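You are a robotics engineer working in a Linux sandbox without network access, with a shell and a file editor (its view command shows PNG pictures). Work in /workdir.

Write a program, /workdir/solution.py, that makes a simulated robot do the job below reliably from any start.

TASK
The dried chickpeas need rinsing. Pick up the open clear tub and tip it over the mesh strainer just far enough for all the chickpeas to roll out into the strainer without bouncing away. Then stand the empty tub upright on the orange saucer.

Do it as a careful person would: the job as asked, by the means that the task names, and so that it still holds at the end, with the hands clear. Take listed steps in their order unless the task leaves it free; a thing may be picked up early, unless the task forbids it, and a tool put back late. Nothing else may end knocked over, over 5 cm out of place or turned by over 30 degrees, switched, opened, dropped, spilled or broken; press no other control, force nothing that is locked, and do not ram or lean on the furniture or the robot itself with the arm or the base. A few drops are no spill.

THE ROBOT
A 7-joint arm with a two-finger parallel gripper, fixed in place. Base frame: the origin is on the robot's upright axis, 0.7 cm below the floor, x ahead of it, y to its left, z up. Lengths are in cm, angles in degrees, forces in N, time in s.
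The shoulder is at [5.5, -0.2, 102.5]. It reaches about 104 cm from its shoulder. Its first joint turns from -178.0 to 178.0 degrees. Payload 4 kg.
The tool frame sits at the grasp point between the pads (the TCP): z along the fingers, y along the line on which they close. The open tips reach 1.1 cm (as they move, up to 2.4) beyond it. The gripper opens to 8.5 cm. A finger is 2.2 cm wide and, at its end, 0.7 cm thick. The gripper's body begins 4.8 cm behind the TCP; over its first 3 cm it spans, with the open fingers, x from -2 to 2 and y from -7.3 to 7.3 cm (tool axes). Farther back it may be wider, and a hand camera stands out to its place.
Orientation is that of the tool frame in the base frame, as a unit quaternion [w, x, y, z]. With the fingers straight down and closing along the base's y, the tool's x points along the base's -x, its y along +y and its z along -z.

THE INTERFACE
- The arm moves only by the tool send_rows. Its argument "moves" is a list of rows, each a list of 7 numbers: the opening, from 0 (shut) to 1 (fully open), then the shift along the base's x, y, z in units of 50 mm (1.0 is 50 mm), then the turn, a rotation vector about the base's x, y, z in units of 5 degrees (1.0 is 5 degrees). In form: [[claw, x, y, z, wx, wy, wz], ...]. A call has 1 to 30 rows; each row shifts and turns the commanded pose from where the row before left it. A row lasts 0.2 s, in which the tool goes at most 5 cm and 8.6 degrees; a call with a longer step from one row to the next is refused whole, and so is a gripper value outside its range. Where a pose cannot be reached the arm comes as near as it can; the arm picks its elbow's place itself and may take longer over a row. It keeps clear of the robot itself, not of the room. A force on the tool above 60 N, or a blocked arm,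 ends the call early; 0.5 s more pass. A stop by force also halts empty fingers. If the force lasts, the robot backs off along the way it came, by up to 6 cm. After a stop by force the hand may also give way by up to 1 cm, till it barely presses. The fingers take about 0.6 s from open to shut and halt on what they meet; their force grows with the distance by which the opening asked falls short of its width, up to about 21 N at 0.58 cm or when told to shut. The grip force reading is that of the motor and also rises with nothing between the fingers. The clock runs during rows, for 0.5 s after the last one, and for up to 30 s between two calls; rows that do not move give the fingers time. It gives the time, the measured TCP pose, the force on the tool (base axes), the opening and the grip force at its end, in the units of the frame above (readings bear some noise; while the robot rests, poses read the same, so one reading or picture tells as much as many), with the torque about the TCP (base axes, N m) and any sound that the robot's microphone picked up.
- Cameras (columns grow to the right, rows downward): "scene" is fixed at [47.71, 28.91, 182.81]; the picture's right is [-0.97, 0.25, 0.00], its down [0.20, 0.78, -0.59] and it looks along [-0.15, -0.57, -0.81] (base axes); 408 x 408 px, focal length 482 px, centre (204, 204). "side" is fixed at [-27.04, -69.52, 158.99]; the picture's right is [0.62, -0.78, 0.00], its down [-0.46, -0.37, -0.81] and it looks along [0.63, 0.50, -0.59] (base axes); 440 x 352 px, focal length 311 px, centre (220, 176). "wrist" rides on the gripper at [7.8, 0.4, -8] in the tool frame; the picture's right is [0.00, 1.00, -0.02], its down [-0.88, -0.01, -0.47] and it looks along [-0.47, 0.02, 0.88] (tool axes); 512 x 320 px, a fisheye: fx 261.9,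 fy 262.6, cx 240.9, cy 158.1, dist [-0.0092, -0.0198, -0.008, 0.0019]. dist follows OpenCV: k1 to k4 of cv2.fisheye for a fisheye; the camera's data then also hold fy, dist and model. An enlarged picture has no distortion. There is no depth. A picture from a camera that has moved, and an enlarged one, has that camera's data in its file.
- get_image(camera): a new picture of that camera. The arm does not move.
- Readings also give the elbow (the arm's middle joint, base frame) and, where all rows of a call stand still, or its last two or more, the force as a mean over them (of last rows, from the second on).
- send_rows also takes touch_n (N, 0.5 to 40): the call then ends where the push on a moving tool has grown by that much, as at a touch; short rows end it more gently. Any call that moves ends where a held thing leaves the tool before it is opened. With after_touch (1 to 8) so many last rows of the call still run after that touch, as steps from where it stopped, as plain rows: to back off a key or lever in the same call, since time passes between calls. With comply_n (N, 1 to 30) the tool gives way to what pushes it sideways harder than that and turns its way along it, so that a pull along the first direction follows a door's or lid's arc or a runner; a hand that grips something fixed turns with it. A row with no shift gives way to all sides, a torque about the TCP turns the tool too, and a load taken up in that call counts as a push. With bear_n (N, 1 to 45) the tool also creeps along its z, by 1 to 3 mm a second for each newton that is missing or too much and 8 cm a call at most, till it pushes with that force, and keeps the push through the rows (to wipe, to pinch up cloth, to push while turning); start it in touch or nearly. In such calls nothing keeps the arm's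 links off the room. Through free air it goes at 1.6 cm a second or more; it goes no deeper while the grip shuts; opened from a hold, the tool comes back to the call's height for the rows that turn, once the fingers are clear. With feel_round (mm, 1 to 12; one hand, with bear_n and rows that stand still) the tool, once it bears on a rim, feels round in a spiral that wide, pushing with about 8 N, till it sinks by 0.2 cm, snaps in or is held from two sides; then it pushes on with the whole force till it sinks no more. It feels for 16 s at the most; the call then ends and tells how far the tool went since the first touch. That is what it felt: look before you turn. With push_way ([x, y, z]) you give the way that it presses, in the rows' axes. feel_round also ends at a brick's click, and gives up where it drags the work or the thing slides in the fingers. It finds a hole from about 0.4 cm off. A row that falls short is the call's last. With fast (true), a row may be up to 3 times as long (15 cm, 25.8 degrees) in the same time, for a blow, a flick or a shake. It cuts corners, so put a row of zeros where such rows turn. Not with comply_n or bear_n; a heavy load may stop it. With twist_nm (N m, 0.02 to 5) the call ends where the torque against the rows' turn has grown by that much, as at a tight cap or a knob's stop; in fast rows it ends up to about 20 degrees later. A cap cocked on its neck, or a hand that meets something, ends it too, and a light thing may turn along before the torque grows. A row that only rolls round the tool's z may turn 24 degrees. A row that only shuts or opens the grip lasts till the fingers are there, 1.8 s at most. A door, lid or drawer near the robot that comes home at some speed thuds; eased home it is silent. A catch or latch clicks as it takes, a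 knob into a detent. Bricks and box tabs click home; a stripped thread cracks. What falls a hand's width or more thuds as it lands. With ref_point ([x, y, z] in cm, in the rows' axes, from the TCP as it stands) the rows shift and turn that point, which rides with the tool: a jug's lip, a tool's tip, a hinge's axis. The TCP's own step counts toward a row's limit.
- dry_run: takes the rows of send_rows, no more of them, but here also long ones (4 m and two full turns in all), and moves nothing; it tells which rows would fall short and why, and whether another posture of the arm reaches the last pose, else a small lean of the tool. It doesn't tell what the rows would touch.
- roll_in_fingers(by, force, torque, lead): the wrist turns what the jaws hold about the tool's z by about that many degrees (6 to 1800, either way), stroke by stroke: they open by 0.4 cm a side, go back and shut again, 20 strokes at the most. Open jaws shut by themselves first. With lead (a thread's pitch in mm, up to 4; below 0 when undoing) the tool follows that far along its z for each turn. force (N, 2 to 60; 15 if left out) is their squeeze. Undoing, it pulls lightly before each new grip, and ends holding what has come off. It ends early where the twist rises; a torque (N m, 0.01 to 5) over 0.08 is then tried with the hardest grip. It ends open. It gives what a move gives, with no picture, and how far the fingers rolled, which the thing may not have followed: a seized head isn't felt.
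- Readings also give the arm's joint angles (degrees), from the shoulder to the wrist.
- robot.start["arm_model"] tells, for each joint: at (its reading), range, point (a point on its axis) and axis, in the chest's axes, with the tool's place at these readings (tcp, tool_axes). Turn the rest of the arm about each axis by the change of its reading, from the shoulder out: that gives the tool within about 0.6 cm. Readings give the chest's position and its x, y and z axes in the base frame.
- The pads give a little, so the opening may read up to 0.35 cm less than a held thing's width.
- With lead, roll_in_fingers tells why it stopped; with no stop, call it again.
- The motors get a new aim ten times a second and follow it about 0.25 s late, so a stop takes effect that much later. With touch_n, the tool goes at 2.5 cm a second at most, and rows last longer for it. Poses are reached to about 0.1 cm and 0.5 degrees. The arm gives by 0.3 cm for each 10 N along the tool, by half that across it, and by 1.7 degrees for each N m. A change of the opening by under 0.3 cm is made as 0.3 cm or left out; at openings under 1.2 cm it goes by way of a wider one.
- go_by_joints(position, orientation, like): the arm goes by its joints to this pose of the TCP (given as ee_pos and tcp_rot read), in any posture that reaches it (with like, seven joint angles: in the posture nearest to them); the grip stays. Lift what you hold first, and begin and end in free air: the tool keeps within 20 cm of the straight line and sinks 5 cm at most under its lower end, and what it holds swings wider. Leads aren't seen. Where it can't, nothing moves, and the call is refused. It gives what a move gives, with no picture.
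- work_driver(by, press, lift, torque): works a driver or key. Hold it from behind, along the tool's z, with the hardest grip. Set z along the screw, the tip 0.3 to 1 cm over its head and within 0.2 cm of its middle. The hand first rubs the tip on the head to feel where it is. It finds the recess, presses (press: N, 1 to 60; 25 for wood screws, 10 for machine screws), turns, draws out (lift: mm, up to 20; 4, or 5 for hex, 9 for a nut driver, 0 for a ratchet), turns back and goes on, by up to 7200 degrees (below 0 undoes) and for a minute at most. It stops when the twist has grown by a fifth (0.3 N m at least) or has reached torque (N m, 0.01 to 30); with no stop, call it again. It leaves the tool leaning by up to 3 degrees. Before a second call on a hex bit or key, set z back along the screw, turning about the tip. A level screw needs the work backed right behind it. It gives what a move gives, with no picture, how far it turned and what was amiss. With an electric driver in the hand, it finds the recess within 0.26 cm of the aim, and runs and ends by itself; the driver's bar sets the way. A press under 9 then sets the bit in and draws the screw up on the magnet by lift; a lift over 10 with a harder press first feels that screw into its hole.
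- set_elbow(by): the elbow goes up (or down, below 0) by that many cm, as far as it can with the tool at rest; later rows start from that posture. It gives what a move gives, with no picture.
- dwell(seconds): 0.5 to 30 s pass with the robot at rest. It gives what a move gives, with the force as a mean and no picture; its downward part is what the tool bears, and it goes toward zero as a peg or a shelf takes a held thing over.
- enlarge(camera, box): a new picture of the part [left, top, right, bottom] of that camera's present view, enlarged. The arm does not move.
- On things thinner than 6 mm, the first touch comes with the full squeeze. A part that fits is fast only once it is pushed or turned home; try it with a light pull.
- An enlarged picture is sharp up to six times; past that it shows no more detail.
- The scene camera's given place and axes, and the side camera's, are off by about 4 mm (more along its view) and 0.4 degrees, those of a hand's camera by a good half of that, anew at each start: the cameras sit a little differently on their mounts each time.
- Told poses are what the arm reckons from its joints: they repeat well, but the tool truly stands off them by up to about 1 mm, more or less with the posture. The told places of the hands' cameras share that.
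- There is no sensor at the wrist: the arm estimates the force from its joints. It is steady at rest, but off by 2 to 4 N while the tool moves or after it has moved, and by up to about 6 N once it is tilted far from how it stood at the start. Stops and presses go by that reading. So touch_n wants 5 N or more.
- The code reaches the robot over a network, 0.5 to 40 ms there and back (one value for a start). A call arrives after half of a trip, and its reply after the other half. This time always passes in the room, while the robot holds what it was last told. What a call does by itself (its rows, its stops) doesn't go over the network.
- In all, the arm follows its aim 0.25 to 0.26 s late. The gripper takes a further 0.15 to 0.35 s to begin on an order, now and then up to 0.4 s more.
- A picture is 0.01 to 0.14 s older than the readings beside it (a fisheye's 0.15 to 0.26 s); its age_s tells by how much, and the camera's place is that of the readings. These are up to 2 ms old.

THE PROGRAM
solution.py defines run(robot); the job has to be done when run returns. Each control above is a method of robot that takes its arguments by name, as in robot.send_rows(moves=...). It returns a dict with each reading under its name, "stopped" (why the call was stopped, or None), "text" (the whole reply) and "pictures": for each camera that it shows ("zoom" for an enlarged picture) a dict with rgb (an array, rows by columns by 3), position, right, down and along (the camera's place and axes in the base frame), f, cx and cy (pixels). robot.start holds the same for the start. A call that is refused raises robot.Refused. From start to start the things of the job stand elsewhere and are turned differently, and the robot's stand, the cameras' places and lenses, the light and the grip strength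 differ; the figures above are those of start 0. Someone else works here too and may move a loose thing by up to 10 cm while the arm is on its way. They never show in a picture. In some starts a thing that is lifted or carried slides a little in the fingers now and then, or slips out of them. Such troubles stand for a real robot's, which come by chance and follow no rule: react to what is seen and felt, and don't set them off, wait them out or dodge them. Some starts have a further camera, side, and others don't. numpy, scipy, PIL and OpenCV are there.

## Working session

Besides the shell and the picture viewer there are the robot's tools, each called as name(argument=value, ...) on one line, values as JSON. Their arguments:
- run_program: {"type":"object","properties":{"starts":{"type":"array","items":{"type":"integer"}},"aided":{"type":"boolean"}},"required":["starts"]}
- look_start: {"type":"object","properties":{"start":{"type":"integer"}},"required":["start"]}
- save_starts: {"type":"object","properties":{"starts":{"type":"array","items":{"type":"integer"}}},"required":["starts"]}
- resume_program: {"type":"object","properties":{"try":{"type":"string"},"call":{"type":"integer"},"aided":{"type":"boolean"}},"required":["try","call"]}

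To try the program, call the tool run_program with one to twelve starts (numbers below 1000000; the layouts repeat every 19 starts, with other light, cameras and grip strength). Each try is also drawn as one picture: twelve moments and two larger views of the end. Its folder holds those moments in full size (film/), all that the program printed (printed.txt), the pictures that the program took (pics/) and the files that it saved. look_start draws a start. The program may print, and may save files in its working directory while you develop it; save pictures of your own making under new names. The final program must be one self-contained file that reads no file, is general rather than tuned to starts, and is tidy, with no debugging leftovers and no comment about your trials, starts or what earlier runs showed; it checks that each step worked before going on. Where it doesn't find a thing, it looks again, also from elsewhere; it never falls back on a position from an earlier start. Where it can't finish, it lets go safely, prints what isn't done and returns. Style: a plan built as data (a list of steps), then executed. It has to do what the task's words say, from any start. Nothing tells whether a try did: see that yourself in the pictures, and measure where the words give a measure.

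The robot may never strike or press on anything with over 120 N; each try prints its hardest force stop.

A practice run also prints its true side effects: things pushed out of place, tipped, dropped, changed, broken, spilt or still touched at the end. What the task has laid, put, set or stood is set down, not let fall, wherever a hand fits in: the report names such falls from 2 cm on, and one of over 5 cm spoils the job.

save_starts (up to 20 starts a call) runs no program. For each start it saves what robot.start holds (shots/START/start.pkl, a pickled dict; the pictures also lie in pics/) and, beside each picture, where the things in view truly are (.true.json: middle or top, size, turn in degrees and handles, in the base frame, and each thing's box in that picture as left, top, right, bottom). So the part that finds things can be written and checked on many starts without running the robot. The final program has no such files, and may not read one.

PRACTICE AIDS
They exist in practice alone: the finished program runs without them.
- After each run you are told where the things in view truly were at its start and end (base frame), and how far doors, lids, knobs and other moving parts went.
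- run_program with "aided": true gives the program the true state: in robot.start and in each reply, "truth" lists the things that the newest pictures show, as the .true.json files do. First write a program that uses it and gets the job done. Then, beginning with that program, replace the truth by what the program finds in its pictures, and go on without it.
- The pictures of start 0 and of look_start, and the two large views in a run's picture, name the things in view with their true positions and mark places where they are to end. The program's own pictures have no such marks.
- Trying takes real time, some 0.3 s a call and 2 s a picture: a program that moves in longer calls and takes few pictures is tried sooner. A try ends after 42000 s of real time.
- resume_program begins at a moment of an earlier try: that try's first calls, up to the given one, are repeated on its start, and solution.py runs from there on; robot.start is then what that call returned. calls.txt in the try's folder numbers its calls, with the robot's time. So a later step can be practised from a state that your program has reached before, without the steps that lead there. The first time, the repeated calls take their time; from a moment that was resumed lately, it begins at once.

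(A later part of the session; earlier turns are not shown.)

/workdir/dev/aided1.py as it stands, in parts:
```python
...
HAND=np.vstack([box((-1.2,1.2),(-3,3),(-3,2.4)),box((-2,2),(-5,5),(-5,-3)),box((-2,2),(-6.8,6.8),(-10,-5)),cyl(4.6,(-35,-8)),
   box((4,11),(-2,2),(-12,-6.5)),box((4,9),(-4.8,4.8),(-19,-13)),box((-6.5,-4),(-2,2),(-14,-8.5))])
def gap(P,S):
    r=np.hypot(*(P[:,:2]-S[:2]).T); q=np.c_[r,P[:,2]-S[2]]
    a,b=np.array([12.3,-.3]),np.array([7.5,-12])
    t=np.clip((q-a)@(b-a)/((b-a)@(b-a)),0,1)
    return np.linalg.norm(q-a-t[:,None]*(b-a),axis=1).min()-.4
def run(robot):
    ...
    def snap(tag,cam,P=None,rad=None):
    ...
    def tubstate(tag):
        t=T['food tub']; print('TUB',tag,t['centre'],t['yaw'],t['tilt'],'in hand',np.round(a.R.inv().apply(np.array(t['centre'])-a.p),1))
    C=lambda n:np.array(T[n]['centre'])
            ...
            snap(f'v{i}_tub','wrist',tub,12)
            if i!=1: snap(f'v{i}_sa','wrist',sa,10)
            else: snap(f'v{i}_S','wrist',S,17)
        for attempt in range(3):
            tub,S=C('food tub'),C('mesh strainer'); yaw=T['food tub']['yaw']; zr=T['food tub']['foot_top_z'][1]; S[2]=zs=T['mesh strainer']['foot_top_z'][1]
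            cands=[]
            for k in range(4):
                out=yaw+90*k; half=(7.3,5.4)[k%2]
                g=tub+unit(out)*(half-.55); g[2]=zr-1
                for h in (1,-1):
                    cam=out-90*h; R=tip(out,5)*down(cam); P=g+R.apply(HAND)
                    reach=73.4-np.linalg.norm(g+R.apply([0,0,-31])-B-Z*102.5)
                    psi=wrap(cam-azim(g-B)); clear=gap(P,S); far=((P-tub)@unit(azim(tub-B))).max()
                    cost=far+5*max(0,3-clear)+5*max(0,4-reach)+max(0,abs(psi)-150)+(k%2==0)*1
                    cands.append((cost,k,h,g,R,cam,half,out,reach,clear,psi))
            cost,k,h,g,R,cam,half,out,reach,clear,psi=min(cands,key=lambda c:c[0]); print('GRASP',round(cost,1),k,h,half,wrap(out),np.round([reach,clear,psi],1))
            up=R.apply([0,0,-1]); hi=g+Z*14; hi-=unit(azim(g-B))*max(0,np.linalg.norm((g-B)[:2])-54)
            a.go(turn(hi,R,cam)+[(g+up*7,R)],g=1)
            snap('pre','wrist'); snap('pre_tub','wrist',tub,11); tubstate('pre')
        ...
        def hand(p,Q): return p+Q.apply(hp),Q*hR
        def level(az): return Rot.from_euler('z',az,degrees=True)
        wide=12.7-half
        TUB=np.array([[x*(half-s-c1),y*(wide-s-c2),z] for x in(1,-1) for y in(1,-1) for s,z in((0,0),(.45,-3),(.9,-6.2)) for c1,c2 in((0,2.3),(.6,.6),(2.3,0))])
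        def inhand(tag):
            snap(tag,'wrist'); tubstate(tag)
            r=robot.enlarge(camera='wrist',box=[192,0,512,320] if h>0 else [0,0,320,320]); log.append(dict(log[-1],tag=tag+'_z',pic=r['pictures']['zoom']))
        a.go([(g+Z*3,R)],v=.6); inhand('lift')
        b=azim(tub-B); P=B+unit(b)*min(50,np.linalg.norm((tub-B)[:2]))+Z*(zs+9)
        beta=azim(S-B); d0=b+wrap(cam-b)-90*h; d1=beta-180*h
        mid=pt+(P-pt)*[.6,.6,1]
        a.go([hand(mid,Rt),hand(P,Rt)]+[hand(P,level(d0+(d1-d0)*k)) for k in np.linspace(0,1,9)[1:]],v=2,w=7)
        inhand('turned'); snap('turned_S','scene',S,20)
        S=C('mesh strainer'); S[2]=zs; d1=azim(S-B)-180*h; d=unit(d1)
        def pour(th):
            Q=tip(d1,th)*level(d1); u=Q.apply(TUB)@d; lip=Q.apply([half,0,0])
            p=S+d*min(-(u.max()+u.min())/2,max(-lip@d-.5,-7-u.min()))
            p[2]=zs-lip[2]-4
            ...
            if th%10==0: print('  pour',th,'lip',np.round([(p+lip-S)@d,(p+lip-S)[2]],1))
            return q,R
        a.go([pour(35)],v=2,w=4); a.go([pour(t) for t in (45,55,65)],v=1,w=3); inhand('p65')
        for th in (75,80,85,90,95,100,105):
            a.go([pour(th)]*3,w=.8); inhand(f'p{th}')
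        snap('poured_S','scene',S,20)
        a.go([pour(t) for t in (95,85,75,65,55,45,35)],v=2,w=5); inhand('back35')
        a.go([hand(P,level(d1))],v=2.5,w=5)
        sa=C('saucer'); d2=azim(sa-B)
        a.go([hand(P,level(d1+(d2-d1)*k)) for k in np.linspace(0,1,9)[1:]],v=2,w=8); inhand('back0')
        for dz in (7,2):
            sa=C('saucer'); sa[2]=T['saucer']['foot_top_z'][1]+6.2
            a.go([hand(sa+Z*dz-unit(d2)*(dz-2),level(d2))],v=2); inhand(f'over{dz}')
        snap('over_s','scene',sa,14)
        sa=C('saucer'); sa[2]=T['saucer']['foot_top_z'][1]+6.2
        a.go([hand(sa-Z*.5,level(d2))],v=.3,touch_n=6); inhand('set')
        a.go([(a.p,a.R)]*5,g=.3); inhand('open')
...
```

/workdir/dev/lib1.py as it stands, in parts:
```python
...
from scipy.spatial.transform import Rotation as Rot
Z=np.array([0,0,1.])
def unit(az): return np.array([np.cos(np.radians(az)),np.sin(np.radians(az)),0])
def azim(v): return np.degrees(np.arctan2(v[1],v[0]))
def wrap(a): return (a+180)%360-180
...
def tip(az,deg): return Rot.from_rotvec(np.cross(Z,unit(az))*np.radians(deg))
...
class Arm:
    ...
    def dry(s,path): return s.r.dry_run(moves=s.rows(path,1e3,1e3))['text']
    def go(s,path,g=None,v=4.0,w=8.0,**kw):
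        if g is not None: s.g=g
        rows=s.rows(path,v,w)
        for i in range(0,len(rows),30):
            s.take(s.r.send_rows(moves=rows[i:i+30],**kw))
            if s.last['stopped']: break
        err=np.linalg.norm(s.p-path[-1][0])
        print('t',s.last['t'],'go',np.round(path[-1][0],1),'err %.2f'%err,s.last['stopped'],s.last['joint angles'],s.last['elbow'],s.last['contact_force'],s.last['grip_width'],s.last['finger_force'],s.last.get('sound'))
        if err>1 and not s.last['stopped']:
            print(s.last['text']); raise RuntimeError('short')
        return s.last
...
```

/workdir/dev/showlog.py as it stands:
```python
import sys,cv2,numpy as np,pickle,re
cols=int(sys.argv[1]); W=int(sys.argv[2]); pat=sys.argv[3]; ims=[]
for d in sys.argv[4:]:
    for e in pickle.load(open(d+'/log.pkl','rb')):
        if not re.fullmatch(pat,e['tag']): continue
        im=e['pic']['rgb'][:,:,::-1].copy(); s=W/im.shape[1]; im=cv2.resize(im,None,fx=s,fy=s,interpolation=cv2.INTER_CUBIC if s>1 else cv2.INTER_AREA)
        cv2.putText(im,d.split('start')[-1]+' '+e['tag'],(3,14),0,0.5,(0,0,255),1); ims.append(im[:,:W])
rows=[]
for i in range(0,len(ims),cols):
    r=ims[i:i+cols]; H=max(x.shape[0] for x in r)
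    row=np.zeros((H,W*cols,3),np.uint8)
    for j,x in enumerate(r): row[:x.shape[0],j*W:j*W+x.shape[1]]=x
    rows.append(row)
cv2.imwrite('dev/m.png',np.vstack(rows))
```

View /workdir/dev/m.png

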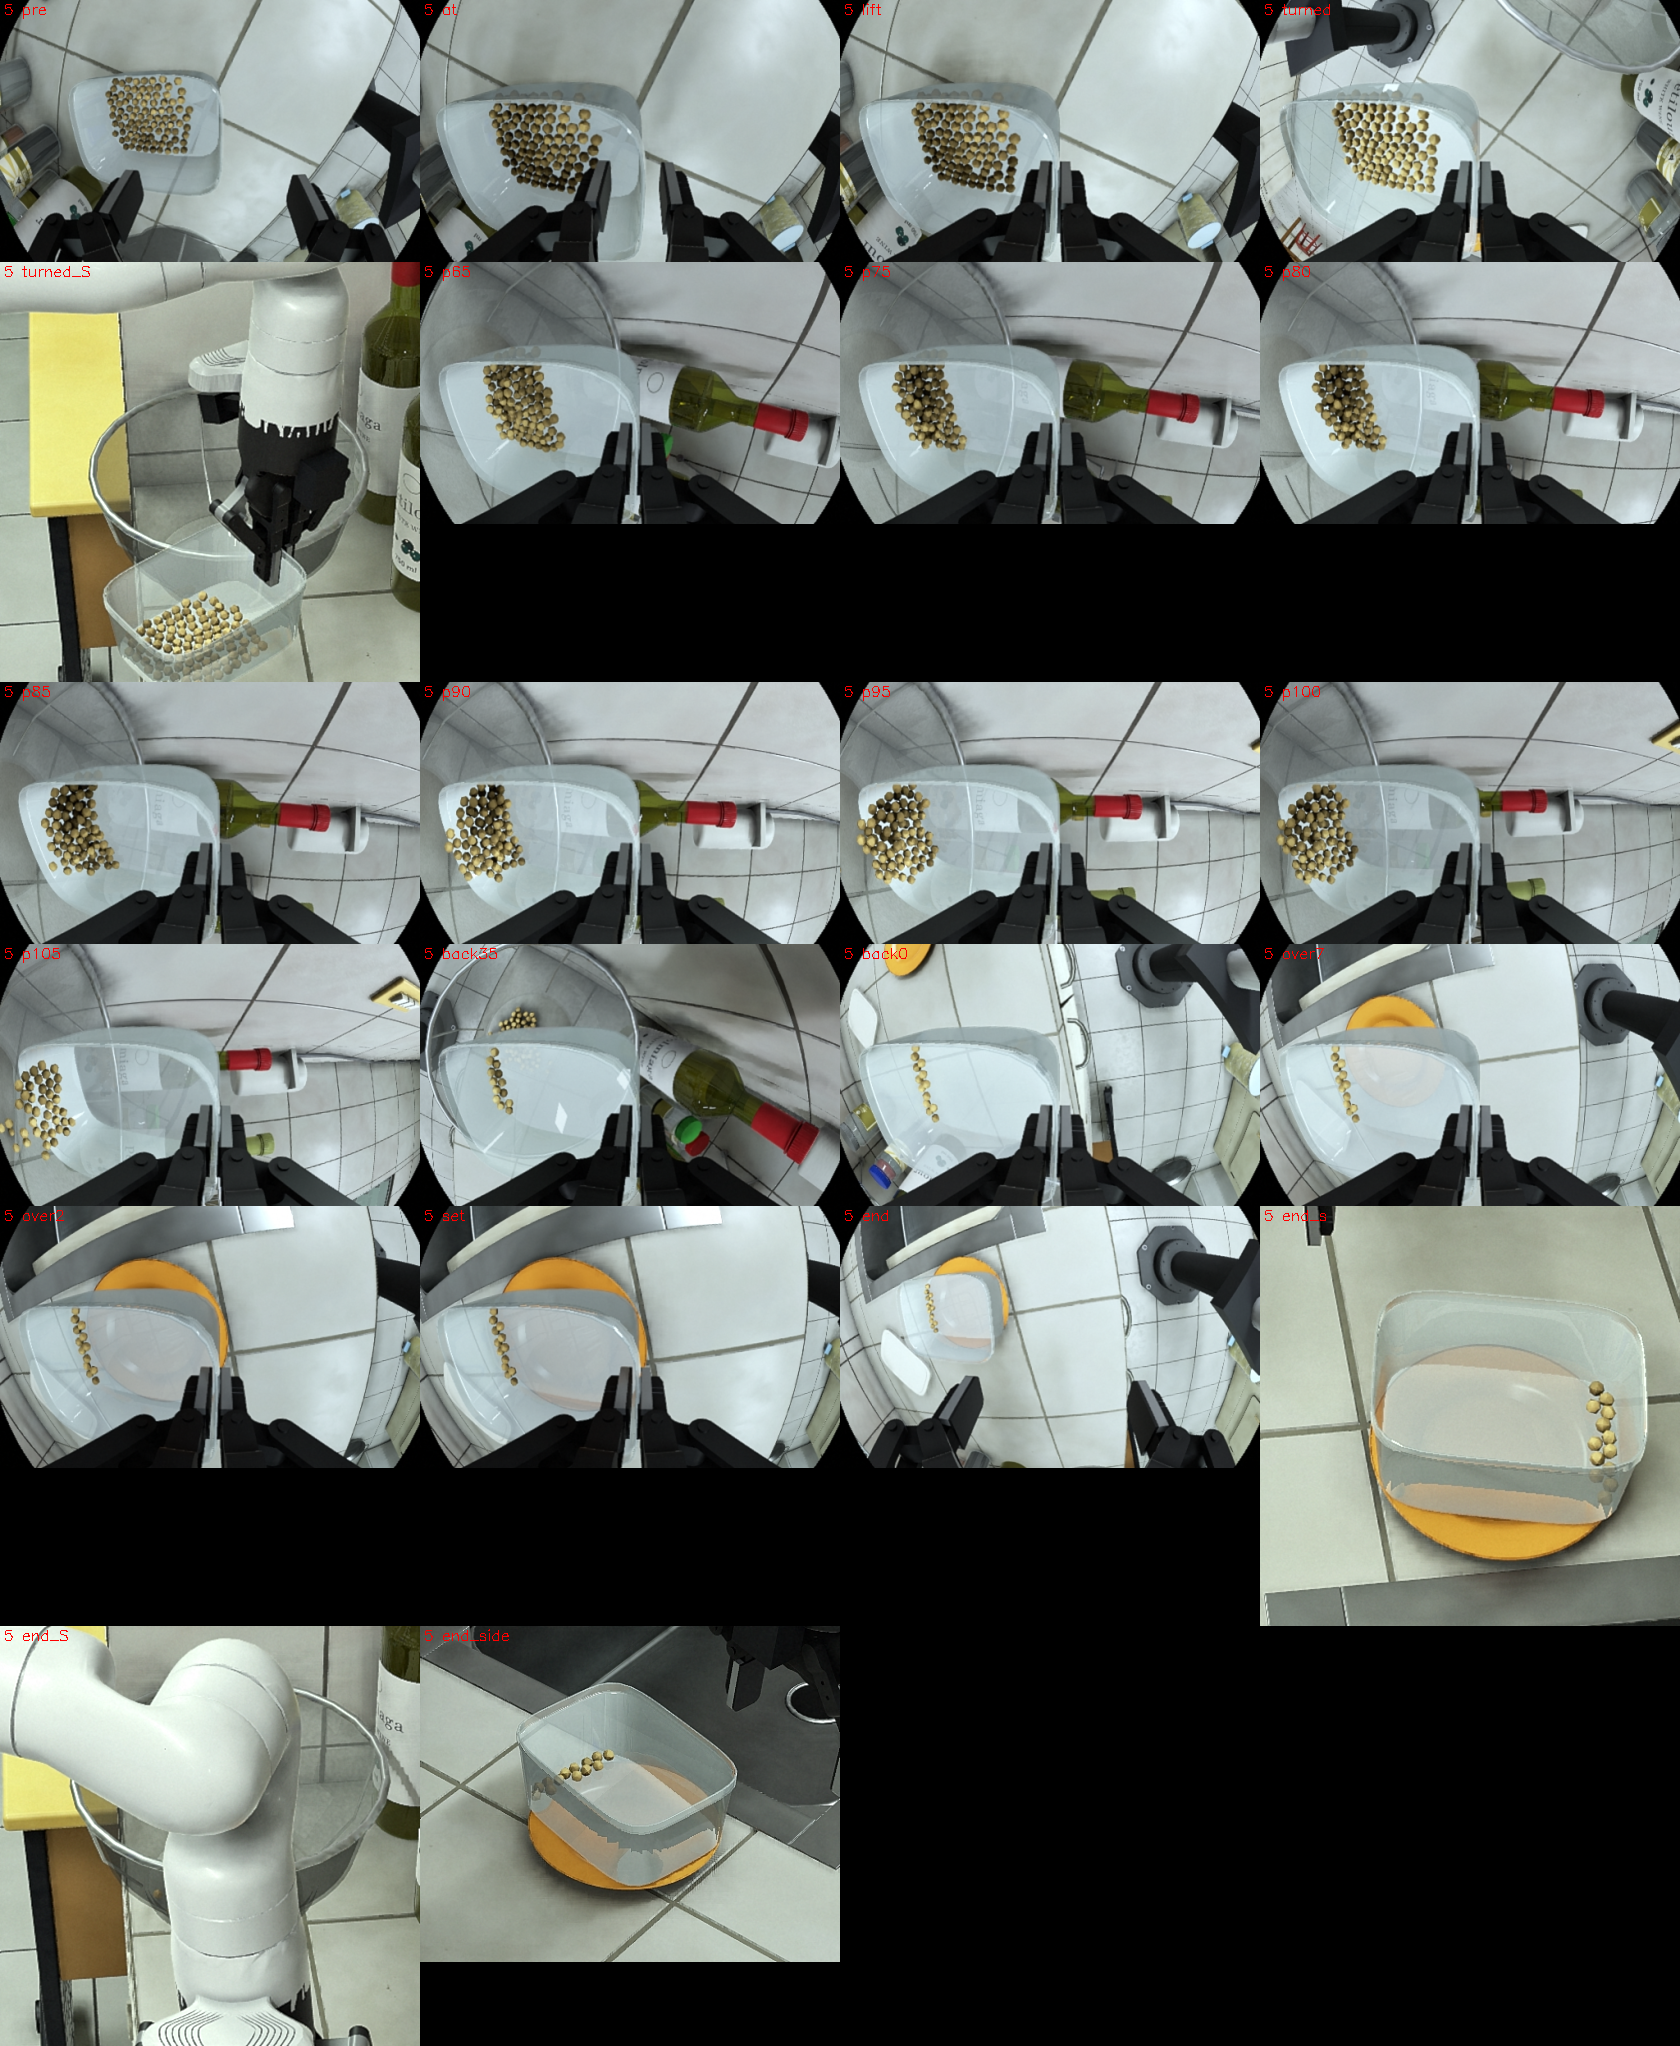

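```bash
cd /workdir; python3 - <<'E'
s=open('dev/aided1.py').read()
i=s.index("        beta=azim(S-B); d0="); j=s.index("        sa=C('saucer'); d2=")
new='''        beta=azim(S-B); d0=b+wrap(cam-b)-90*h; d1=beta-180*h-35
        mid=pt+(P-pt)*[.6,.6,1]
        a.go([hand(mid,Rt),hand(P,Rt)]+[hand(P,level(d0+(d1-d0)*k)) for k in np.linspace(0,1,9)[1:]],v=2,w=7)
        inhand('turned'); snap('turned_S','scene',S,20)
        S=C('mesh strainer'); S[2]=zs
        def pour(th,off):
            d1=azim(S-B)-180*h+off; d=unit(d1)
            Q=tip(d1,th)*level(d1); u=Q.apply(TUB)@d; lip=Q.apply([half,0,0])
            p=S+d*min(-(u.max()+u.min())/2+2*(th<50),max(-lip@d-2,-7-u.min()))+unit(d1+90)*(h<0)
            p[2]=zs-lip[2]-4
            if th<=35: p[2]=zs+3-Q.apply(TUB)[:,2].min()
            while True:
                q,R=hand(p,Q)
                if gap(np.vstack([p+Q.apply(TUB),q+R.apply(HAND)]),S)>1.8: break
                p[2]+=.1
            if th%10==0 and off==-35: print('  pour',th,'lip',np.round([(p+lip-S)@d,(p+lip-S)[2]],1))
            return q,R
        ok=[]
        for off in (-35,-25,-45,-15):
            t=a.dry([pour(t,off) for t in (35,45,55,65,75,85,95,105,115,125,135)]); print('DRY',off,t[:200])
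            if 'short by' not in t or 'short: row 11' in t: ok.append(off)
        off=(ok+[-35])[0]
        a.go([pour(35,off)],v=2,w=4); inhand('p35'); a.go([pour(t,off) for t in (45,55,65)],v=1,w=3); a.go([pour(t,off) for t in (75,85,95)],v=1,w=2); inhand('p95')
        for th in (100,104,108,112,116,120):
            a.go([pour(th,off)]*6,w=.5); snap(f'p{th}','wrist'); tubstate(th)
        a.go([pour(t,off) for t in (115,105,95,85,75,65,55,45,35)],v=2,w=5); inhand('back35')
        a.go([hand(P,level(d1))],v=2.5,w=5)
'''
s=s[:i]+new+s[j:]
s=s.replace("g=tub+unit(out)*(half-.55); g[2]=zr-1","g=tub+unit(out)*(half-.5); g[2]=zr-1.7").replace("tip(out,5)","tip(out,6)")
open('dev/aided1.py','w').write(s)
E
cat dev/lib1.py dev/aided1.py > solution.py
```

```text
(no output)
```

run_program(starts=[0,1,3,7], aided=true)

```text
start 0: the program ran to its end; ended at 86 s after 82 calls; force stops 0; side effects: none; picture: runs/007_start0/film.png
truly, at the start (base frame, cm): food tub middle [44.5, -34.5, 90.0], turned 144.0 degrees; mesh strainer middle [57.1, -16.8, 93.0], turned -34.0 degrees; saucer middle [16.8, -47.5, 87.7], turned -153.0 degrees
truly, at the end (base frame, cm): food tub middle [17.0, -47.9, 91.7], turned 103.0 degrees; mesh strainer middle [57.1, -16.8, 93.0], turned -34.0 degrees; saucer middle [16.9, -47.6, 87.7], turned -154.0 degrees
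truly, parts that move: bottom light switch turns from 0 (shut) to 20 (open) degrees: 20 at the start, 20 to 20 on the way, 20 at the end; middle light switch turns from 0 (shut) to 20 (open) degrees: 20 at the start, 20 to 20 on the way, 20 at the end; top light switch turns from 0 (shut) to 20 (open) degrees: 20 at the start, 20 to 20 on the way, 20 at the end
5.7 109.1] err 0.04 None [16.7, 45.6, 3.2, 130.5, 113.1, 102.5, -87.3] [35.02, 8.1, 131.89] [0.9, 0.9, -2.4] 0.4 18.4 None
TUB 112 [57.4, -18.9, 103.3] 127.0 112 in hand [-0.  -6.7  2.2]
t 55.9 go [ 54.6 -15.1 109.7] err 0.04 None [23.5, 48.5, 12.2, 130.4, 110.7, 100.9, -91.5] [35.2, 12.1, 130.29] [0.8, 0.6, -4.2] 0.4 17.5 None
TUB 116 [57.2, -18.7, 104.2] 126.0 116 in hand [-0.  -6.7  2.2]
  pour 120 lip [-2.  -1.9]
t 59.0 go [ 54.2 -14.5 110.3] err 0.04 None [27.0, 51.6, 16.9, 130.3, 108.9, 101.7, -95.2] [35.7, 14.5, 128.5] [3.0, -0.3, -4.7] 0.4 17.8 None
TUB 120 [56.9, -18.3, 105.1] 127.0 120 in hand [-0.  -6.6  2.2]
t 64.2 go [ 59.1 -21.2 113.4] err 0.05 None [-14.2, 18.9, -3.4, 74.7, 22.1, 65.3, 42.3] [18.99, -3.91, 142.3] [0.2, -0.1, -1.5] 0.4 17.5 None
TUB back35 [56.3, -17.3, 108.1] -54.0 36 in hand [-0.  -6.8  2.2]
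t 66.6 go [ 47.3 -38.8 106.4] err 0.09 None [-45.3, 43.2, -4.0, 39.6, 1.4, 103.4, 79.3] [25.89, -20.78, 133.19] [0.6, -0.6, 0.1] 0.4 18.0 None
t 74.0 go [ 41.7 -26.7 106.4] err 0.13 None [-12.3, 16.4, 30.2, 85.9, -5.2, 74.9, -124.8] [17.79, -3.2, 142.79] [0.1, -0.5, -0.4] 0.4 17.8 None
TUB back0 [43.4, -33.7, 102.9] 103.0 1 in hand [-0.1 -6.6  4.2]
t 77.6 go [ 14.2 -36.  100.1] err 0.14 None [-39.2, 7.9, 43.9, 109.1, -7.1, 59.5, -81.5] [10.31, -4.5, 144.11] [1.1, 0.5, -1.0] 0.4 17.8 None
TUB over7 [15.7, -42.9, 96.7] 103.0 0 in hand [-0.1 -6.7  4.2]
t 79.0 go [ 15.3 -40.9  95.1] err 0.10 None [-47.1, 19.0, 39.7, 106.7, -16.1, 53.3, -73.7] [15.1, -10.81, 142.1] [0.2, 0.6, 0.1] 0.4 17.3 None
TUB over2 [17.0, -47.9, 91.7] 102.0 0 in hand [-0.1 -6.7  4.2]
t 80.2 go [ 15.4 -41.   92.6] err 2.44 stopped in row 3: the force on the tool changed by as much as was asked; the commanded pose now lies on the row's line, as far along as the tool got [-47.2, 19.0, 39.7, 106.9, -16.3, 53.1, -73.3] [15.1, -10.81, 142.1] [0.4, 0.2, 1.8] 0.4 17.1 None
TUB set [17.0, -47.9, 91.7] 103.0 1 in hand [-0.1 -6.8  4.1]
t 82.2 go [ 15.3 -40.9  95. ] err 0.04 None [-46.7, 19.2, 39.8, 106.7, -15.8, 53.2, -73.9] [15.2, -10.8, 142.09] [1.5, -0.3, -0.5] 2.6 0.1 None
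TUB open [17.0, -47.9, 91.7] 103.0 1 in hand [-0.1 -6.8  4.1]
t 83.9 go [ 15.2 -40.4 100. ] err 0.04 None [-44.2, 14.8, 41.6, 102.0, -11.7, 61.2, -77.8] [13.52, -8.3, 143.09] [-2.0, -0.8, -1.3] 2.6 0.0 None
t 85.6 go [ 13.5 -32.6 107. ] err 0.05 None [-35.7, -2.2, 40.4, 104.3, 1.7, 71.5, -91.6] [4.6, 0.2, 144.52] [1.7, -2.2, 1.5] 8.51 0.1 None
TUB end [17.0, -47.9, 91.7] 103.0 1 in hand [ -0.1 -14.1  16.8]

start 1: the program ran to its end; ended at 84 s after 81 calls; force stops 0; side effects: none; picture: runs/007_start1/film.png
truly, at the start (base frame, cm): food tub middle [54.9, -19.1, 88.4], turned -38.0 degrees; mesh strainer middle [67.7, -4.2, 91.4], turned -31.0 degrees; saucer middle [50.9, -36.8, 86.2], turned 127.0 degrees
truly, at the end (base frame, cm): food tub middle [51.4, -37.1, 90.0], turned -39.0 degrees; mesh strainer middle [67.7, -4.2, 91.4], turned -31.0 degrees; saucer middle [50.7, -36.5, 86.2], turned 126.0 degrees; melamine plate middle [70.2, -53.2, 117.1], turned -40.0 degrees; wine bottle middle [80.4, -18.4, 102.0], turned -103.0 degrees; melamine plate middle [76.0, -46.4, 117.1], turned -40.0 degrees
truly, parts that move: bottom light switch turns from 0 (shut) to 20 (open) degrees: 20 at the start, 20 to 20 on the way, 20 at the end; middle light switch turns from 0 (shut) to 20 (open) degrees: 20 at the start, 20 to 20 on the way, 20 at the end; top light switch turns from 0 (shut) to 20 (open) degrees: 20 at the start, 20 to 20 on the way, 20 at the end
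101.9] -39.0 112 in hand [-0.1 -6.7  2.9]
t 57.1 go [ 64.9  -3.2 108.1] err 0.08 None [45.8, 56.7, 33.6, 117.9, 112.8, 80.6, -91.8] [31.1, 24.9, 125.3] [3.0, -1.5, -1.4] 0.39 17.7 None
TUB 116 [68.8, -6.5, 102.8] -39.0 116 in hand [-0.  -6.7  3. ]
  pour 120 lip [-2.  -1.9]
t 60.5 go [ 64.3  -2.7 108.7] err 0.08 None [46.8, 59.9, 34.9, 117.1, 110.6, 83.9, -93.6] [31.51, 26.19, 123.29] [0.9, -1.0, -1.4] 0.39 17.9 None
TUB 120 [68.4, -6.2, 103.8] -39.0 120 in hand [-0.1 -6.7  3. ]
t 66.2 go [ 70.8  -8.  111.8] err 0.14 None [-1.6, 31.1, -6.0, 58.9, 23.5, 69.0, 43.8] [27.59, -1.11, 138.61] [0.2, -1.0, 0.3] 0.39 18.0 None
TUB back35 [67.3, -5.1, 105.7] 141.0 35 in hand [-0.1 -6.8  3.1]
t 68.6 go [ 57.9 -22.5 104.8] err 0.16 None [-28.2, 43.1, -11.0, 43.1, 5.7, 100.1, 71.6] [31.02, -14.01, 133.28] [1.0, 0.5, -0.4] 0.39 17.6 None
t 73.9 go [ 47.3 -13.9 104.8] err 0.13 None [-2.4, 14.0, 19.1, 91.0, -2.8, 70.2, -108.0] [16.3, -1.01, 143.29] [0.6, -0.1, -0.4] 0.39 18.1 None
TUB back0 [52.7, -18.5, 100.3] -40.0 1 in hand [ 0.  -6.6  5.1]
t 76.3 go [ 41.8 -29.3  98.5] err 0.07 None [-22.6, 20.4, 23.5, 94.6, -9.8, 60.9, -80.8] [19.61, -6.31, 141.8] [0.7, 0.7, -0.1] 0.39 18.0 None
TUB over7 [47.3, -33.9, 94.1] -40.0 1 in hand [-0.  -6.6  5.1]
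t 77.7 go [ 45.6 -32.5  93.5] err 0.59 None [-25.2, 28.9, 22.1, 90.4, -13.6, 56.2, -77.9] [24.4, -9.29, 139.2] [-0.9, 0.4, 10.6] 0.45 18.4 None
TUB over2 [51.4, -37.2, 90.2] -39.0 3 in hand [ 0.1 -6.8  4.7]
t 79.1 go [ 45.6 -32.6  91.4] err 2.61 stopped in row 4: the force on the tool changed by as much as was asked; the commanded pose now lies on the row's line, as far along as the tool got [-25.2, 29.0, 22.1, 90.5, -13.9, 55.9, -77.7] [24.4, -9.29, 139.2] [2.5, -0.6, 2.7] 0.45 17.7 None
MOVED set {'name': 'saucer', 'centre': [50.7, -36.6, 86.2], 'size': [14.0, 14.0, 1.8], 'yaw': 126.0, 'tilt': 0, 'foot_top_z': [85.3, 87.1]}
TUB set [51.5, -37.1, 90.0] -39.0 2 in hand [-0.  -6.7  4.9]
t 81.1 go [ 45.8 -32.6  94. ] err 0.27 None [-25.1, 29.5, 22.3, 89.8, -13.7, 57.2, -78.4] [24.69, -9.39, 139.01] [1.4, -0.4, 1.2] 2.6 0.1 None
TUB open [51.4, -37.1, 90.0] -39.0 2 in hand [-0.  -6.9  4.6]
t 82.7 go [ 45.3 -32.1  98.8] err 0.08 None [-24.2, 25.9, 23.5, 85.8, -12.0, 64.5, -79.8] [22.68, -8.19, 140.21] [1.2, -1.4, -1.5] 2.6 0.2 None
t 84.3 go [ 39.  -27.1 105.8] err 0.13 None [-19.7, 12.5, 25.0, 91.5, -6.0, 71.4, -83.8] [14.61, -3.7, 143.49] [1.0, -1.0, 1.0] 8.51 0.0 None
TUB end [51.4, -37.1, 90.0] -39.0 2 in hand [ -0.  -14.2  17.2]

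start 3: the program ran to its end; ended at 89 s after 81 calls; force stops 0; side effects: none; picture: runs/007_start3/film.png
truly, at the start (base frame, cm): food tub middle [51.8, -24.6, 89.3], turned -120.0 degrees; mesh strainer middle [67.6, -4.8, 92.3], turned -47.0 degrees; saucer middle [47.7, -47.9, 87.0], turned 117.0 degrees
truly, at the end (base frame, cm): food tub middle [47.7, -48.2, 91.0], turned -139.0 degrees; mesh strainer middle [67.6, -4.8, 92.3], turned -47.0 degrees; saucer middle [47.6, -47.9, 87.0], turned 118.0 degrees; melamine plate middle [70.8, -52.1, 117.9], turned -38.0 degrees; lid middle [69.3, -55.5, 86.6], turned 13.0 degrees; melamine plate middle [76.5, -45.1, 117.9], turned -38.0 degrees; peppercorn jar middle [80.7, -30.1, 95.1], turned -114.0 degrees
truly, parts that move: bottom light switch turns from 0 (shut) to 20 (open) degrees: 20 at the start, 20 to 20 on the way, 20 at the end; middle light switch turns from 0 (shut) to 20 (open) degrees: 20 at the start, 20 to 20 on the way, 20 at the end; top light switch turns from 0 (shut) to 20 (open) degrees: 20 at the start, 20 to 20 on the way, 20 at the end
6, 76.4, 115.9, -69.9, -34.2, -106.2] [24.48, 37.19, 109.39] [-2.1, -4.7, -1.6] 0.32 26.3 None
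TUB 112 [69.5, -6.4, 104.0] 50.0 111 in hand [-0.   5.1  1.9]
t 59.3 go [ 66.7  -4.1 109.4] err 0.05 None [64.9, 81.7, 77.0, 115.6, -72.1, -36.3, -106.2] [24.59, 37.29, 108.0] [-1.3, -4.7, -0.6] 0.32 26.9 None
TUB 116 [69.5, -6.3, 105.3] 50.0 114 in hand [-0.1  5.1  2. ]
  pour 120 lip [-2.   2.1]
t 62.6 go [ 66.3  -3.7 110.3] err 0.08 None [64.5, 85.0, 77.2, 115.3, -74.7, -39.6, -107.2] [24.99, 37.39, 105.5] [-0.9, -3.3, -0.4] 0.32 26.2 None
TUB 120 [69.3, -6.1, 106.3] 51.0 119 in hand [-0.1  5.1  1.9]
t 68.3 go [ 71.3  -7.8 110.5] err 0.12 None [33.3, 46.2, 79.3, 60.8, -40.7, 74.2, -101.6] [32.31, 16.01, 131.1] [-1.1, -0.7, -1.2] 0.32 26.4 None
TUB back35 [68.6, -5.6, 106.4] 50.0 34 in hand [-0.1  5.   2. ]
t 71.0 go [ 53.8 -26.8 105.7] err 0.04 None [-7.8, 47.2, 63.8, 49.3, -41.1, 107.7, -77.3] [36.79, -5.11, 130.7] [-0.2, -0.1, -1.0] 0.32 26.5 None
t 76.3 go [ 46.8 -20.  105.7] err 0.07 None [0.3, 17.5, 34.7, 86.3, -8.9, 73.7, 75.7] [19.0, -0.62, 142.5] [-0.9, -1.0, -0.6] 0.28 26.2 None
TUB back0 [50.1, -23.9, 104.3] -139.0 1 in hand [-0.1  4.9  2. ]
t 79.3 go [ 41.2 -40.4  99.4] err 0.13 None [-27.5, 31.3, 36.3, 79.3, -20.3, 69.2, 105.9] [25.32, -10.81, 138.29] [-1.1, 0.1, -1.4] 0.28 26.7 None
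TUB over7 [44.5, -44.5, 98.0] -139.0 1 in hand [-0.1  4.9  1.9]
t 80.6 go [ 44.5 -44.2  94.4] err 0.02 None [-31.3, 40.1, 33.6, 72.9, -23.5, 67.5, 106.2] [29.09, -14.79, 134.42] [-0.5, -0.2, -2.2] 0.28 26.1 None
TUB over2 [47.7, -48.1, 93.0] -139.0 1 in hand [-0.1  4.9  1.9]
t 83.2 go [ 44.5 -44.2  91.9] err 0.47 stopped in row 9: the force on the tool changed by as much as was asked; the commanded pose now lies on the row's line, as far along as the tool got [-31.5, 41.1, 32.8, 74.8, -23.9, 64.5, 106.7] [29.51, -15.11, 133.9] [-1.7, 0.4, 0.4] 0.32 25.9 None
TUB set [47.8, -48.2, 91.0] -139.0 2 in hand [-0.1  5.   1.9]
t 85.3 go [ 44.5 -44.2  92.4] err 0.07 None [-31.5, 41.0, 32.8, 75.0, -23.8, 64.4, 106.8] [29.39, -15.1, 134.0] [-2.0, -0.4, -0.5] 2.6 0.0 None
TUB open [47.7, -48.2, 91.0] -139.0 1 in hand [-0.2  5.   1.9]
t 87.1 go [ 44.1 -43.8  97.3] err 0.07 None [-31.4, 37.7, 33.3, 71.2, -21.6, 70.8, 104.9] [27.89, -14.09, 135.59] [-0.5, -0.6, -1.0] 2.6 0.1 None
t 88.7 go [ 38.8 -37.7 104.4] err 0.05 None [-26.5, 24.1, 35.1, 80.2, -15.2, 74.1, 102.9] [21.41, -8.41, 140.7] [-0.8, -0.2, -0.7] 8.52 0.1 None
TUB end [47.7, -48.2, 91.0] -139.0 1 in hand [-0.2 12.3 14.7]

start 7: the program ran to its end; ended at 89 s after 81 calls; force stops 0; side effects: none; picture: runs/007_start7/film.png
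truly, at the start (base frame, cm): food tub middle [60.4, -41.3, 89.7], turned 143.0 degrees; mesh strainer middle [65.4, -12.0, 92.8], turned -37.0 degrees; saucer middle [36.8, -46.7, 87.5], turned -154.0 degrees
truly, at the end (base frame, cm): food tub middle [36.7, -46.8, 91.5], turned 123.0 degrees; mesh strainer middle [65.4, -12.0, 92.8], turned -37.0 degrees; saucer middle [36.8, -46.6, 87.5], turned -154.0 degrees
truly, parts that move: bottom light switch turns from 0 (shut) to 20 (open) degrees: 20 at the start, 20 to 20 on the way, 20 at the end; middle light switch turns from 0 (shut) to 20 (open) degrees: 20 at the start, 20 to 20 on the way, 20 at the end; top light switch turns from 0 (shut) to 20 (open) degrees: 20 at the start, 20 to 20 on the way, 20 at the end
ne [63.4, 100.0, 97.8, 119.1, -34.9, -8.7, -152.3] [25.6, 36.43, 94.61] [-4.0, -1.4, -2.2] 0.38 34.7 None
TUB 112 [66.9, -13.2, 102.8] 134.0 112 in hand [-0.2  6.7  2.2]
t 59.9 go [ 63.4  -9.9 109.2] err 0.04 None [63.3, 105.9, 100.3, 119.3, -38.0, -7.4, -153.3] [25.29, 35.39, 90.4] [-5.3, -1.2, -3.6] 0.38 35.0 None
TUB 116 [66.6, -13.1, 103.7] 133.0 116 in hand [-0.2  6.7  2.3]
  pour 120 lip [-2.  -2.1]
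t 63.1 go [ 62.9  -9.4 109.9] err 0.12 None [63.1, 111.2, 103.3, 118.8, -47.9, -4.7, -147.5] [24.81, 34.18, 86.7] [-4.9, -1.9, -2.4] 0.38 35.4 None
TUB 120 [66.4, -12.6, 104.7] 134.0 120 in hand [-0.2  6.7  2.2]
t 68.3 go [ 68.7 -15.4 113.2] err 0.09 None [21.3, 35.9, 56.5, 59.7, -18.6, 70.1, -111.8] [29.71, 8.4, 136.31] [-2.2, 1.2, -1.5] 0.38 35.3 None
TUB back35 [65.5, -11.9, 107.7] -45.0 36 in hand [-0.3  6.8  2.4]
t 71.3 go [ 50.5 -35.2 106.2] err 0.13 None [-24.9, 46.1, 43.9, 40.3, -30.0, 107.4, -84.4] [33.5, -13.61, 131.29] [0.2, -0.6, -0.2] 0.38 35.6 None
t 76.7 go [ 42.1 -24.6 106.2] err 0.12 None [-21.1, 13.5, 15.2, 88.5, -1.5, 73.1, 69.3] [15.1, -4.09, 143.4] [-1.5, 0.7, -1.0] 0.38 35.1 None
TUB back0 [45.7, -30.4, 104.6] 123.0 1 in hand [-0.1  6.8  2.4]
t 79.4 go [ 30.3 -36.8  99.9] err 0.13 None [-41.0, 16.6, 20.5, 97.2, -6.8, 61.1, 96.7] [14.93, -8.5, 142.7] [-1.5, -1.5, -3.3] 0.38 35.3 None
TUB over7 [34.0, -42.7, 98.2] 123.0 1 in hand [-0.1  6.7  2.3]
t 80.8 go [ 33.1 -41.   94.9] err 0.04 None [-42.6, 26.2, 20.9, 92.9, -11.5, 57.1, 100.8] [19.41, -13.19, 140.1] [-0.3, -0.4, -1.6] 0.38 35.5 None
TUB over2 [36.8, -46.8, 93.2] 124.0 1 in hand [-0.1  6.7  2.4]
t 83.4 go [ 33.1 -41.   92.4] err 0.57 stopped in row 9: the force on the tool changed by as much as was asked; the commanded pose now lies on the row's line, as far along as the tool got [-42.6, 27.0, 20.5, 95.5, -12.0, 52.8, 100.6] [19.79, -13.5, 139.91] [-1.2, 1.1, 0.2] 0.38 35.8 None
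TUB set [36.8, -46.9, 91.5] 123.0 1 in hand [-0.1  6.7  2.3]
t 85.5 go [ 33.1 -41.   93. ] err 0.06 None [-42.5, 27.2, 20.6, 95.2, -11.7, 53.4, 100.4] [19.99, -13.59, 139.81] [-0.7, 0.0, -0.9] 2.59 0.0 None
TUB open [36.7, -46.8, 91.5] 123.0 1 in hand [-0.1  6.6  2.2]
t 87.1 go [ 32.8 -40.6  98. ] err 0.07 None [-41.7, 23.4, 21.3, 91.2, -9.6, 60.9, 98.5] [18.2, -11.72, 140.99] [-1.7, 0.8, 0.2] 2.59 0.0 None
t 88.7 go [ 28.4 -33.8 104.9] err 0.05 None [-38.0, 9.1, 21.9, 96.8, -3.7, 68.2, 94.1] [11.11, -4.7, 144.0] [-0.3, 0.5, -3.3] 8.5 0.1 None
TUB end [36.7, -46.8, 91.5] 123.0 1 in hand [-0.1 13.8 15.1]
```

```bash
cd /workdir; for d in runs/007*; do echo $d; grep -E 'GRASP|MOVED|DRY|pour' $d/printed.txt | cut -c1-220; grep -B1 -E 'TUB (turned|p35|p95|120)' $d/printed.txt | cut -c1-150; done;  python3 dev/showlog.py 6 300 'p1\d\d' runs/007*
```

```text
runs/007_start0
GRASP 0.6 0 -1 7.3 144.0 [ 27.2   3.7 -83.3]
DRY -35 every row is in reach
DRY -25 every row is in reach
DRY -45 every row is in reach
DRY -15 every row is in reach
  pour 100 lip [-1.1 -4. ]
  pour 120 lip [-2.  -1.9]
t 28.0 go [ 47.3 -38.8 106.4] err 0.07 None [-60.5, 52.2, -63.3, 38.7, 43.5, 109.8, 61.0] [21.48, -29.1, 128.69] [-1.6, -0.9, -0.1] 0.4 17.4 None
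TUB turned [43.2, -33.3, 104.8] -53.0 1 in hand [-0.1 -6.7  2.3]
--
t 31.0 go [ 59.1 -21.2 113.4] err 0.07 None [-47.4, 31.0, -64.2, 72.5, 54.2, 80.7, 23.5] [19.69, -16.21, 138.78] [3.4, -0.1, -2.1] 0.4 18.1 None
TUB p35 [56.3, -17.4, 108.2] -53.0 36 in hand [-0.  -6.7  2.3]
--
t 39.1 go [ 57.1 -18.5 109.3] err 0.06 None [-17.4, 37.0, -39.0, 126.3, 118.4, 99.5, -60.0] [29.69, -8.08, 136.3] [2.9, 2.3, -3.1] 0.4 18.5 None
TUB p95 [58.4, -20.1, 102.6] 130.0 96 in hand [-0.  -6.7  2.2]
--
t 59.0 go [ 54.2 -14.5 110.3] err 0.04 None [27.0, 51.6, 16.9, 130.3, 108.9, 101.7, -95.2] [35.7, 14.5, 128.5] [3.0, -0.3, -4.7] 0.4 17.8 None
TUB 120 [56.9, -18.3, 105.1] 127.0 120 in hand [-0.  -6.6  2.2]
runs/007_start1
GRASP 4.5 2 -1 7.3 142.0 [  26.8    2.3 -109.1]
DRY -35 every row is in reach
DRY -25 every row is in reach
DRY -45 every row is in reach
DRY -15 every row is in reach
  pour 100 lip [-1.1 -4. ]
  pour 120 lip [-2.  -1.9]
MOVED set {'name': 'saucer', 'centre': [50.7, -36.6, 86.2], 'size': [14.0, 14.0, 1.8], 'yaw': 126.0, 'tilt': 0, 'foot_top_z': [85.3, 87.1]}
t 29.8 go [ 57.9 -22.5 104.8] err 0.13 None [-28.0, 43.2, -10.0, 43.1, 4.9, 100.1, 71.9] [31.11, -14.01, 133.19] [0.8, -0.3, -0.7] 0.39 17.5 None
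TUB turned [52.5, -18.2, 102.4] 141.0 0 in hand [-0.  -6.7  3.1]
--
t 32.8 go [ 70.8  -8.  111.8] err 0.10 None [-0.6, 31.2, -4.3, 58.6, 22.7, 69.2, 44.4] [27.71, -0.79, 138.51] [-0.1, -1.6, -0.4] 0.39 18.2 None
TUB p35 [67.3, -5.3, 105.6] 141.0 36 in hand [-0.1 -6.8  3.2]
--
t 40.5 go [ 68.1  -5.8 107.7] err 0.08 None [41.9, 40.5, 32.4, 115.6, 115.5, 57.4, -75.1] [26.89, 17.99, 134.29] [1.9, -1.7, -0.8] 0.39 17.5 None
TUB p95 [70.3, -7.7, 100.9] -40.0 96 in hand [-0.  -6.8  3. ]
--
t 60.5 go [ 64.3  -2.7 108.7] err 0.08 None [46.8, 59.9, 34.9, 117.1, 110.6, 83.9, -93.6] [31.51, 26.19, 123.29] [0.9, -1.0, -1.4] 0.39 17.9 None
TUB 120 [68.4, -6.2, 103.8] -39.0 120 in hand [-0.1 -6.7  3. ]
runs/007_start3
GRASP 1.4 3 1 5.4 150.0 [25.6  3.2 88.1]
DRY -35 every row is in reach
DRY -25 every row is in reach
DRY -45 would fall short: row 11 (row 11: joint 2, 7 at its end (1 is at the shoulder); short by 0.6 cm and 3.0 degrees; another posture of the arm reaches the last pose)
DRY -15 every row is in reach
  pour 100 lip [-1.1 -2.8]
  pour 120 lip [-2.   2.1]
t 30.9 go [ 53.8 -26.8 105.7] err 0.12 None [-7.5, 47.2, 64.2, 49.4, -41.0, 107.3, -77.3] [36.9, -5.02, 130.61] [0.2, -0.8, -2.0] 0.32 26.2 None
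TUB turned [50.0, -23.5, 104.3] 51.0 1 in hand [-0.1  5.   1.9]
--
t 34.6 go [ 71.3  -7.8 110.5] err 0.09 None [32.6, 46.1, 78.3, 60.1, -40.4, 74.5, -101.8] [32.49, 15.7, 131.21] [-0.9, -1.0, -1.5] 0.32 26.9 None
TUB p35 [68.7, -5.5, 106.4] 51.0 34 in hand [-0.1  5.   1.9]
--
t 42.6 go [ 68.9  -5.9 104.9] err 0.04 None [62.5, 66.7, 73.8, 114.6, -59.1, -23.1, -103.6] [24.8, 34.0, 118.6] [-0.5, -1.9, -1.4] 0.28 26.1 None
TUB p95 [70.4, -7.0, 99.8] 50.0 94 in hand [-0.1  5.1  2. ]
--
t 62.6 go [ 66.3  -3.7 110.3] err 0.08 None [64.5, 85.0, 77.2, 115.3, -74.7, -39.6, -107.2] [24.99, 37.39, 105.5] [-0.9, -3.3, -0.4] 0.32 26.2 None
TUB 120 [69.3, -6.1, 106.3] 51.0 119 in hand [-0.1  5.1  1.9]
runs/007_start7
GRASP 0.4 0 1 7.3 143.0 [12.   3.2 90.2]
DRY -35 every row is in reach
DRY -25 every row is in reach
DRY -45 would fall short: row 11 (row 11: joint 2, 7 at its end (1 is at the shoulder); short by 0.7 cm and 4.0 degrees; another posture of the arm reaches the last pose)
DRY -15 every row is in reach
  pour 100 lip [-1.1 -4. ]
  pour 120 lip [-2.  -2.1]
t 31.3 go [ 50.5 -35.2 106.2] err 0.01 None [-33.8, 43.3, 15.4, 40.1, -11.0, 103.7, -93.1] [29.82, -16.62, 133.01] [-0.3, 0.0, -0.4] 0.38 35.4 None
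TUB turned [45.9, -30.0, 104.6] -47.0 1 in hand [-0.2  6.7  2.4]
--
t 35.0 go [ 68.7 -15.4 113.2] err 0.12 None [4.7, 30.7, 19.5, 57.3, 7.4, 70.0, -127.5] [27.58, 1.2, 138.5] [0.0, 0.5, -1.6] 0.38 35.7 None
TUB p35 [65.6, -11.7, 107.9] -46.0 35 in hand [-0.2  6.8  2.3]
--
t 43.0 go [ 66.3 -13.  109.1] err 0.09 None [60.8, 75.6, 92.8, 116.4, -4.2, -9.7, -161.1] [27.0, 35.09, 112.29] [-5.6, 0.9, -2.1] 0.38 35.3 None
TUB p95 [68.0, -14.4, 102.3] 133.0 96 in hand [-0.3  6.7  2.3]
--
t 63.1 go [ 62.9  -9.4 109.9] err 0.12 None [63.1, 111.2, 103.3, 118.8, -47.9, -4.7, -147.5] [24.81, 34.18, 86.7] [-4.9, -1.9, -2.4] 0.38 35.4 None
TUB 120 [66.4, -12.6, 104.7] 134.0 120 in hand [-0.2  6.7  2.2]
```

View /workdir/dev/m.png

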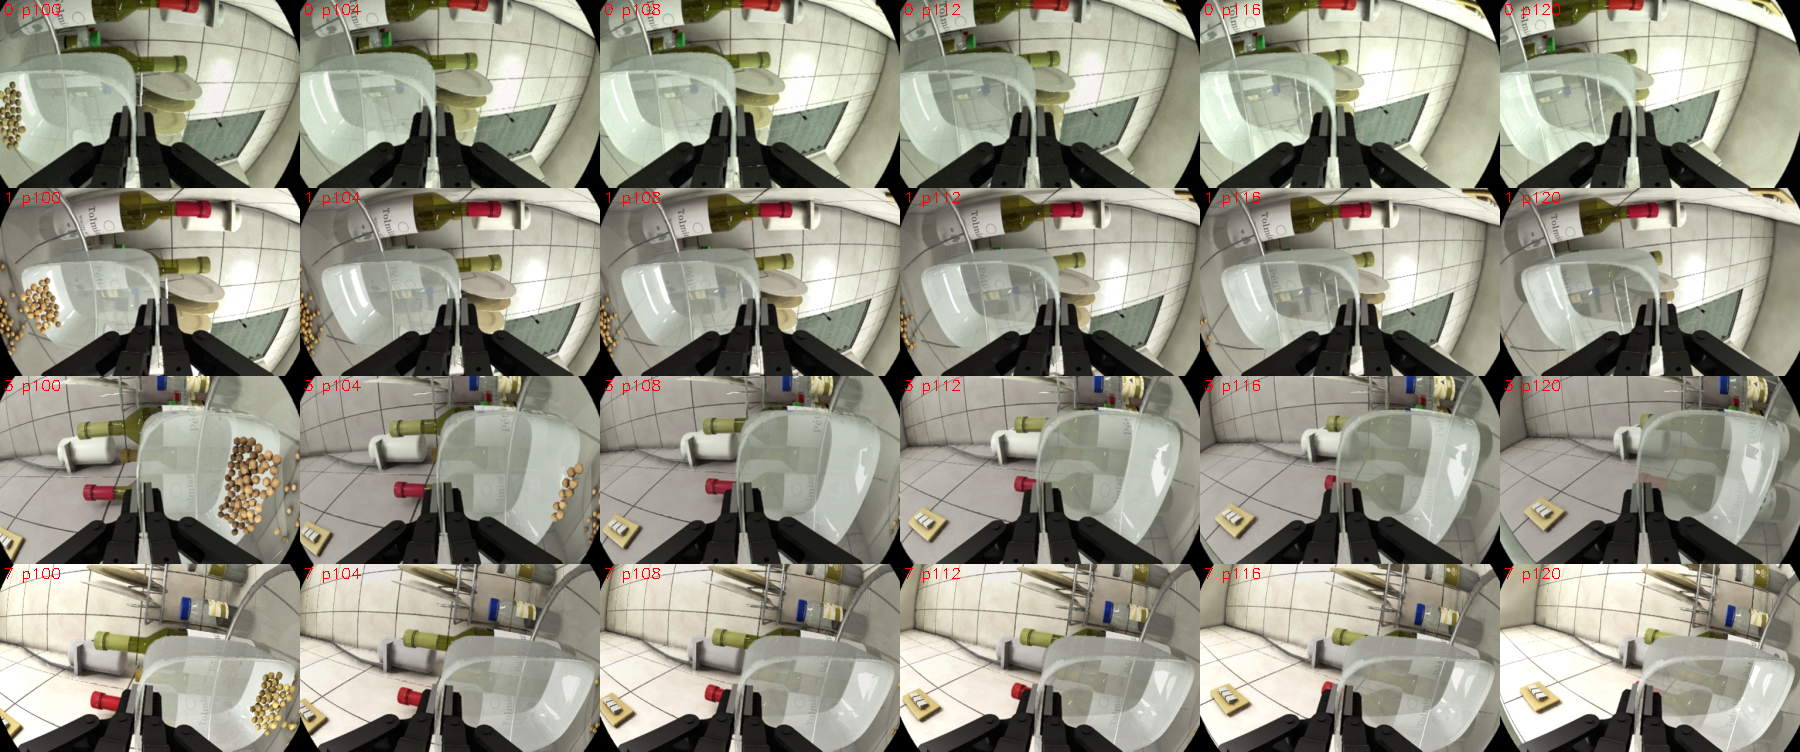

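```bash
cd /workdir; python3 - <<'E'
s=open('dev/aided1.py').read()
s=s.replace("d1=beta-180*h-35","d1=beta-180*h-25").replace("for off in (-35,-25,-45,-15):","for off in (-25,-35):").replace("ok+[-35]","ok+[-25]")
s=s.replace("(100,104,108,112,116,120)","(100,103,106,109)").replace("(115,105,95,85,75","(105,95,85,75")
s=s.replace("print('t',s.last['t']","pr('t',s.last['t']").replace("print('TUB'","pr('TUB'").replace("print('DRY'","pr('DRY'").replace("print('  pour'","pr('  pour'")
open('dev/aided1.py','w').write(s)
s=open('dev/lib1.py').read()
s=s.replace("print('t',s.last['t']","pr('t',s.last['t']").replace("Z=np.array","def pr(*a): print(*a,file=open('log.txt','a'))\nZ=np.array")
open('dev/lib1.py','w').write(s)
E
cat dev/lib1.py dev/aided1.py > solution.py
```

```text
(no output)
```

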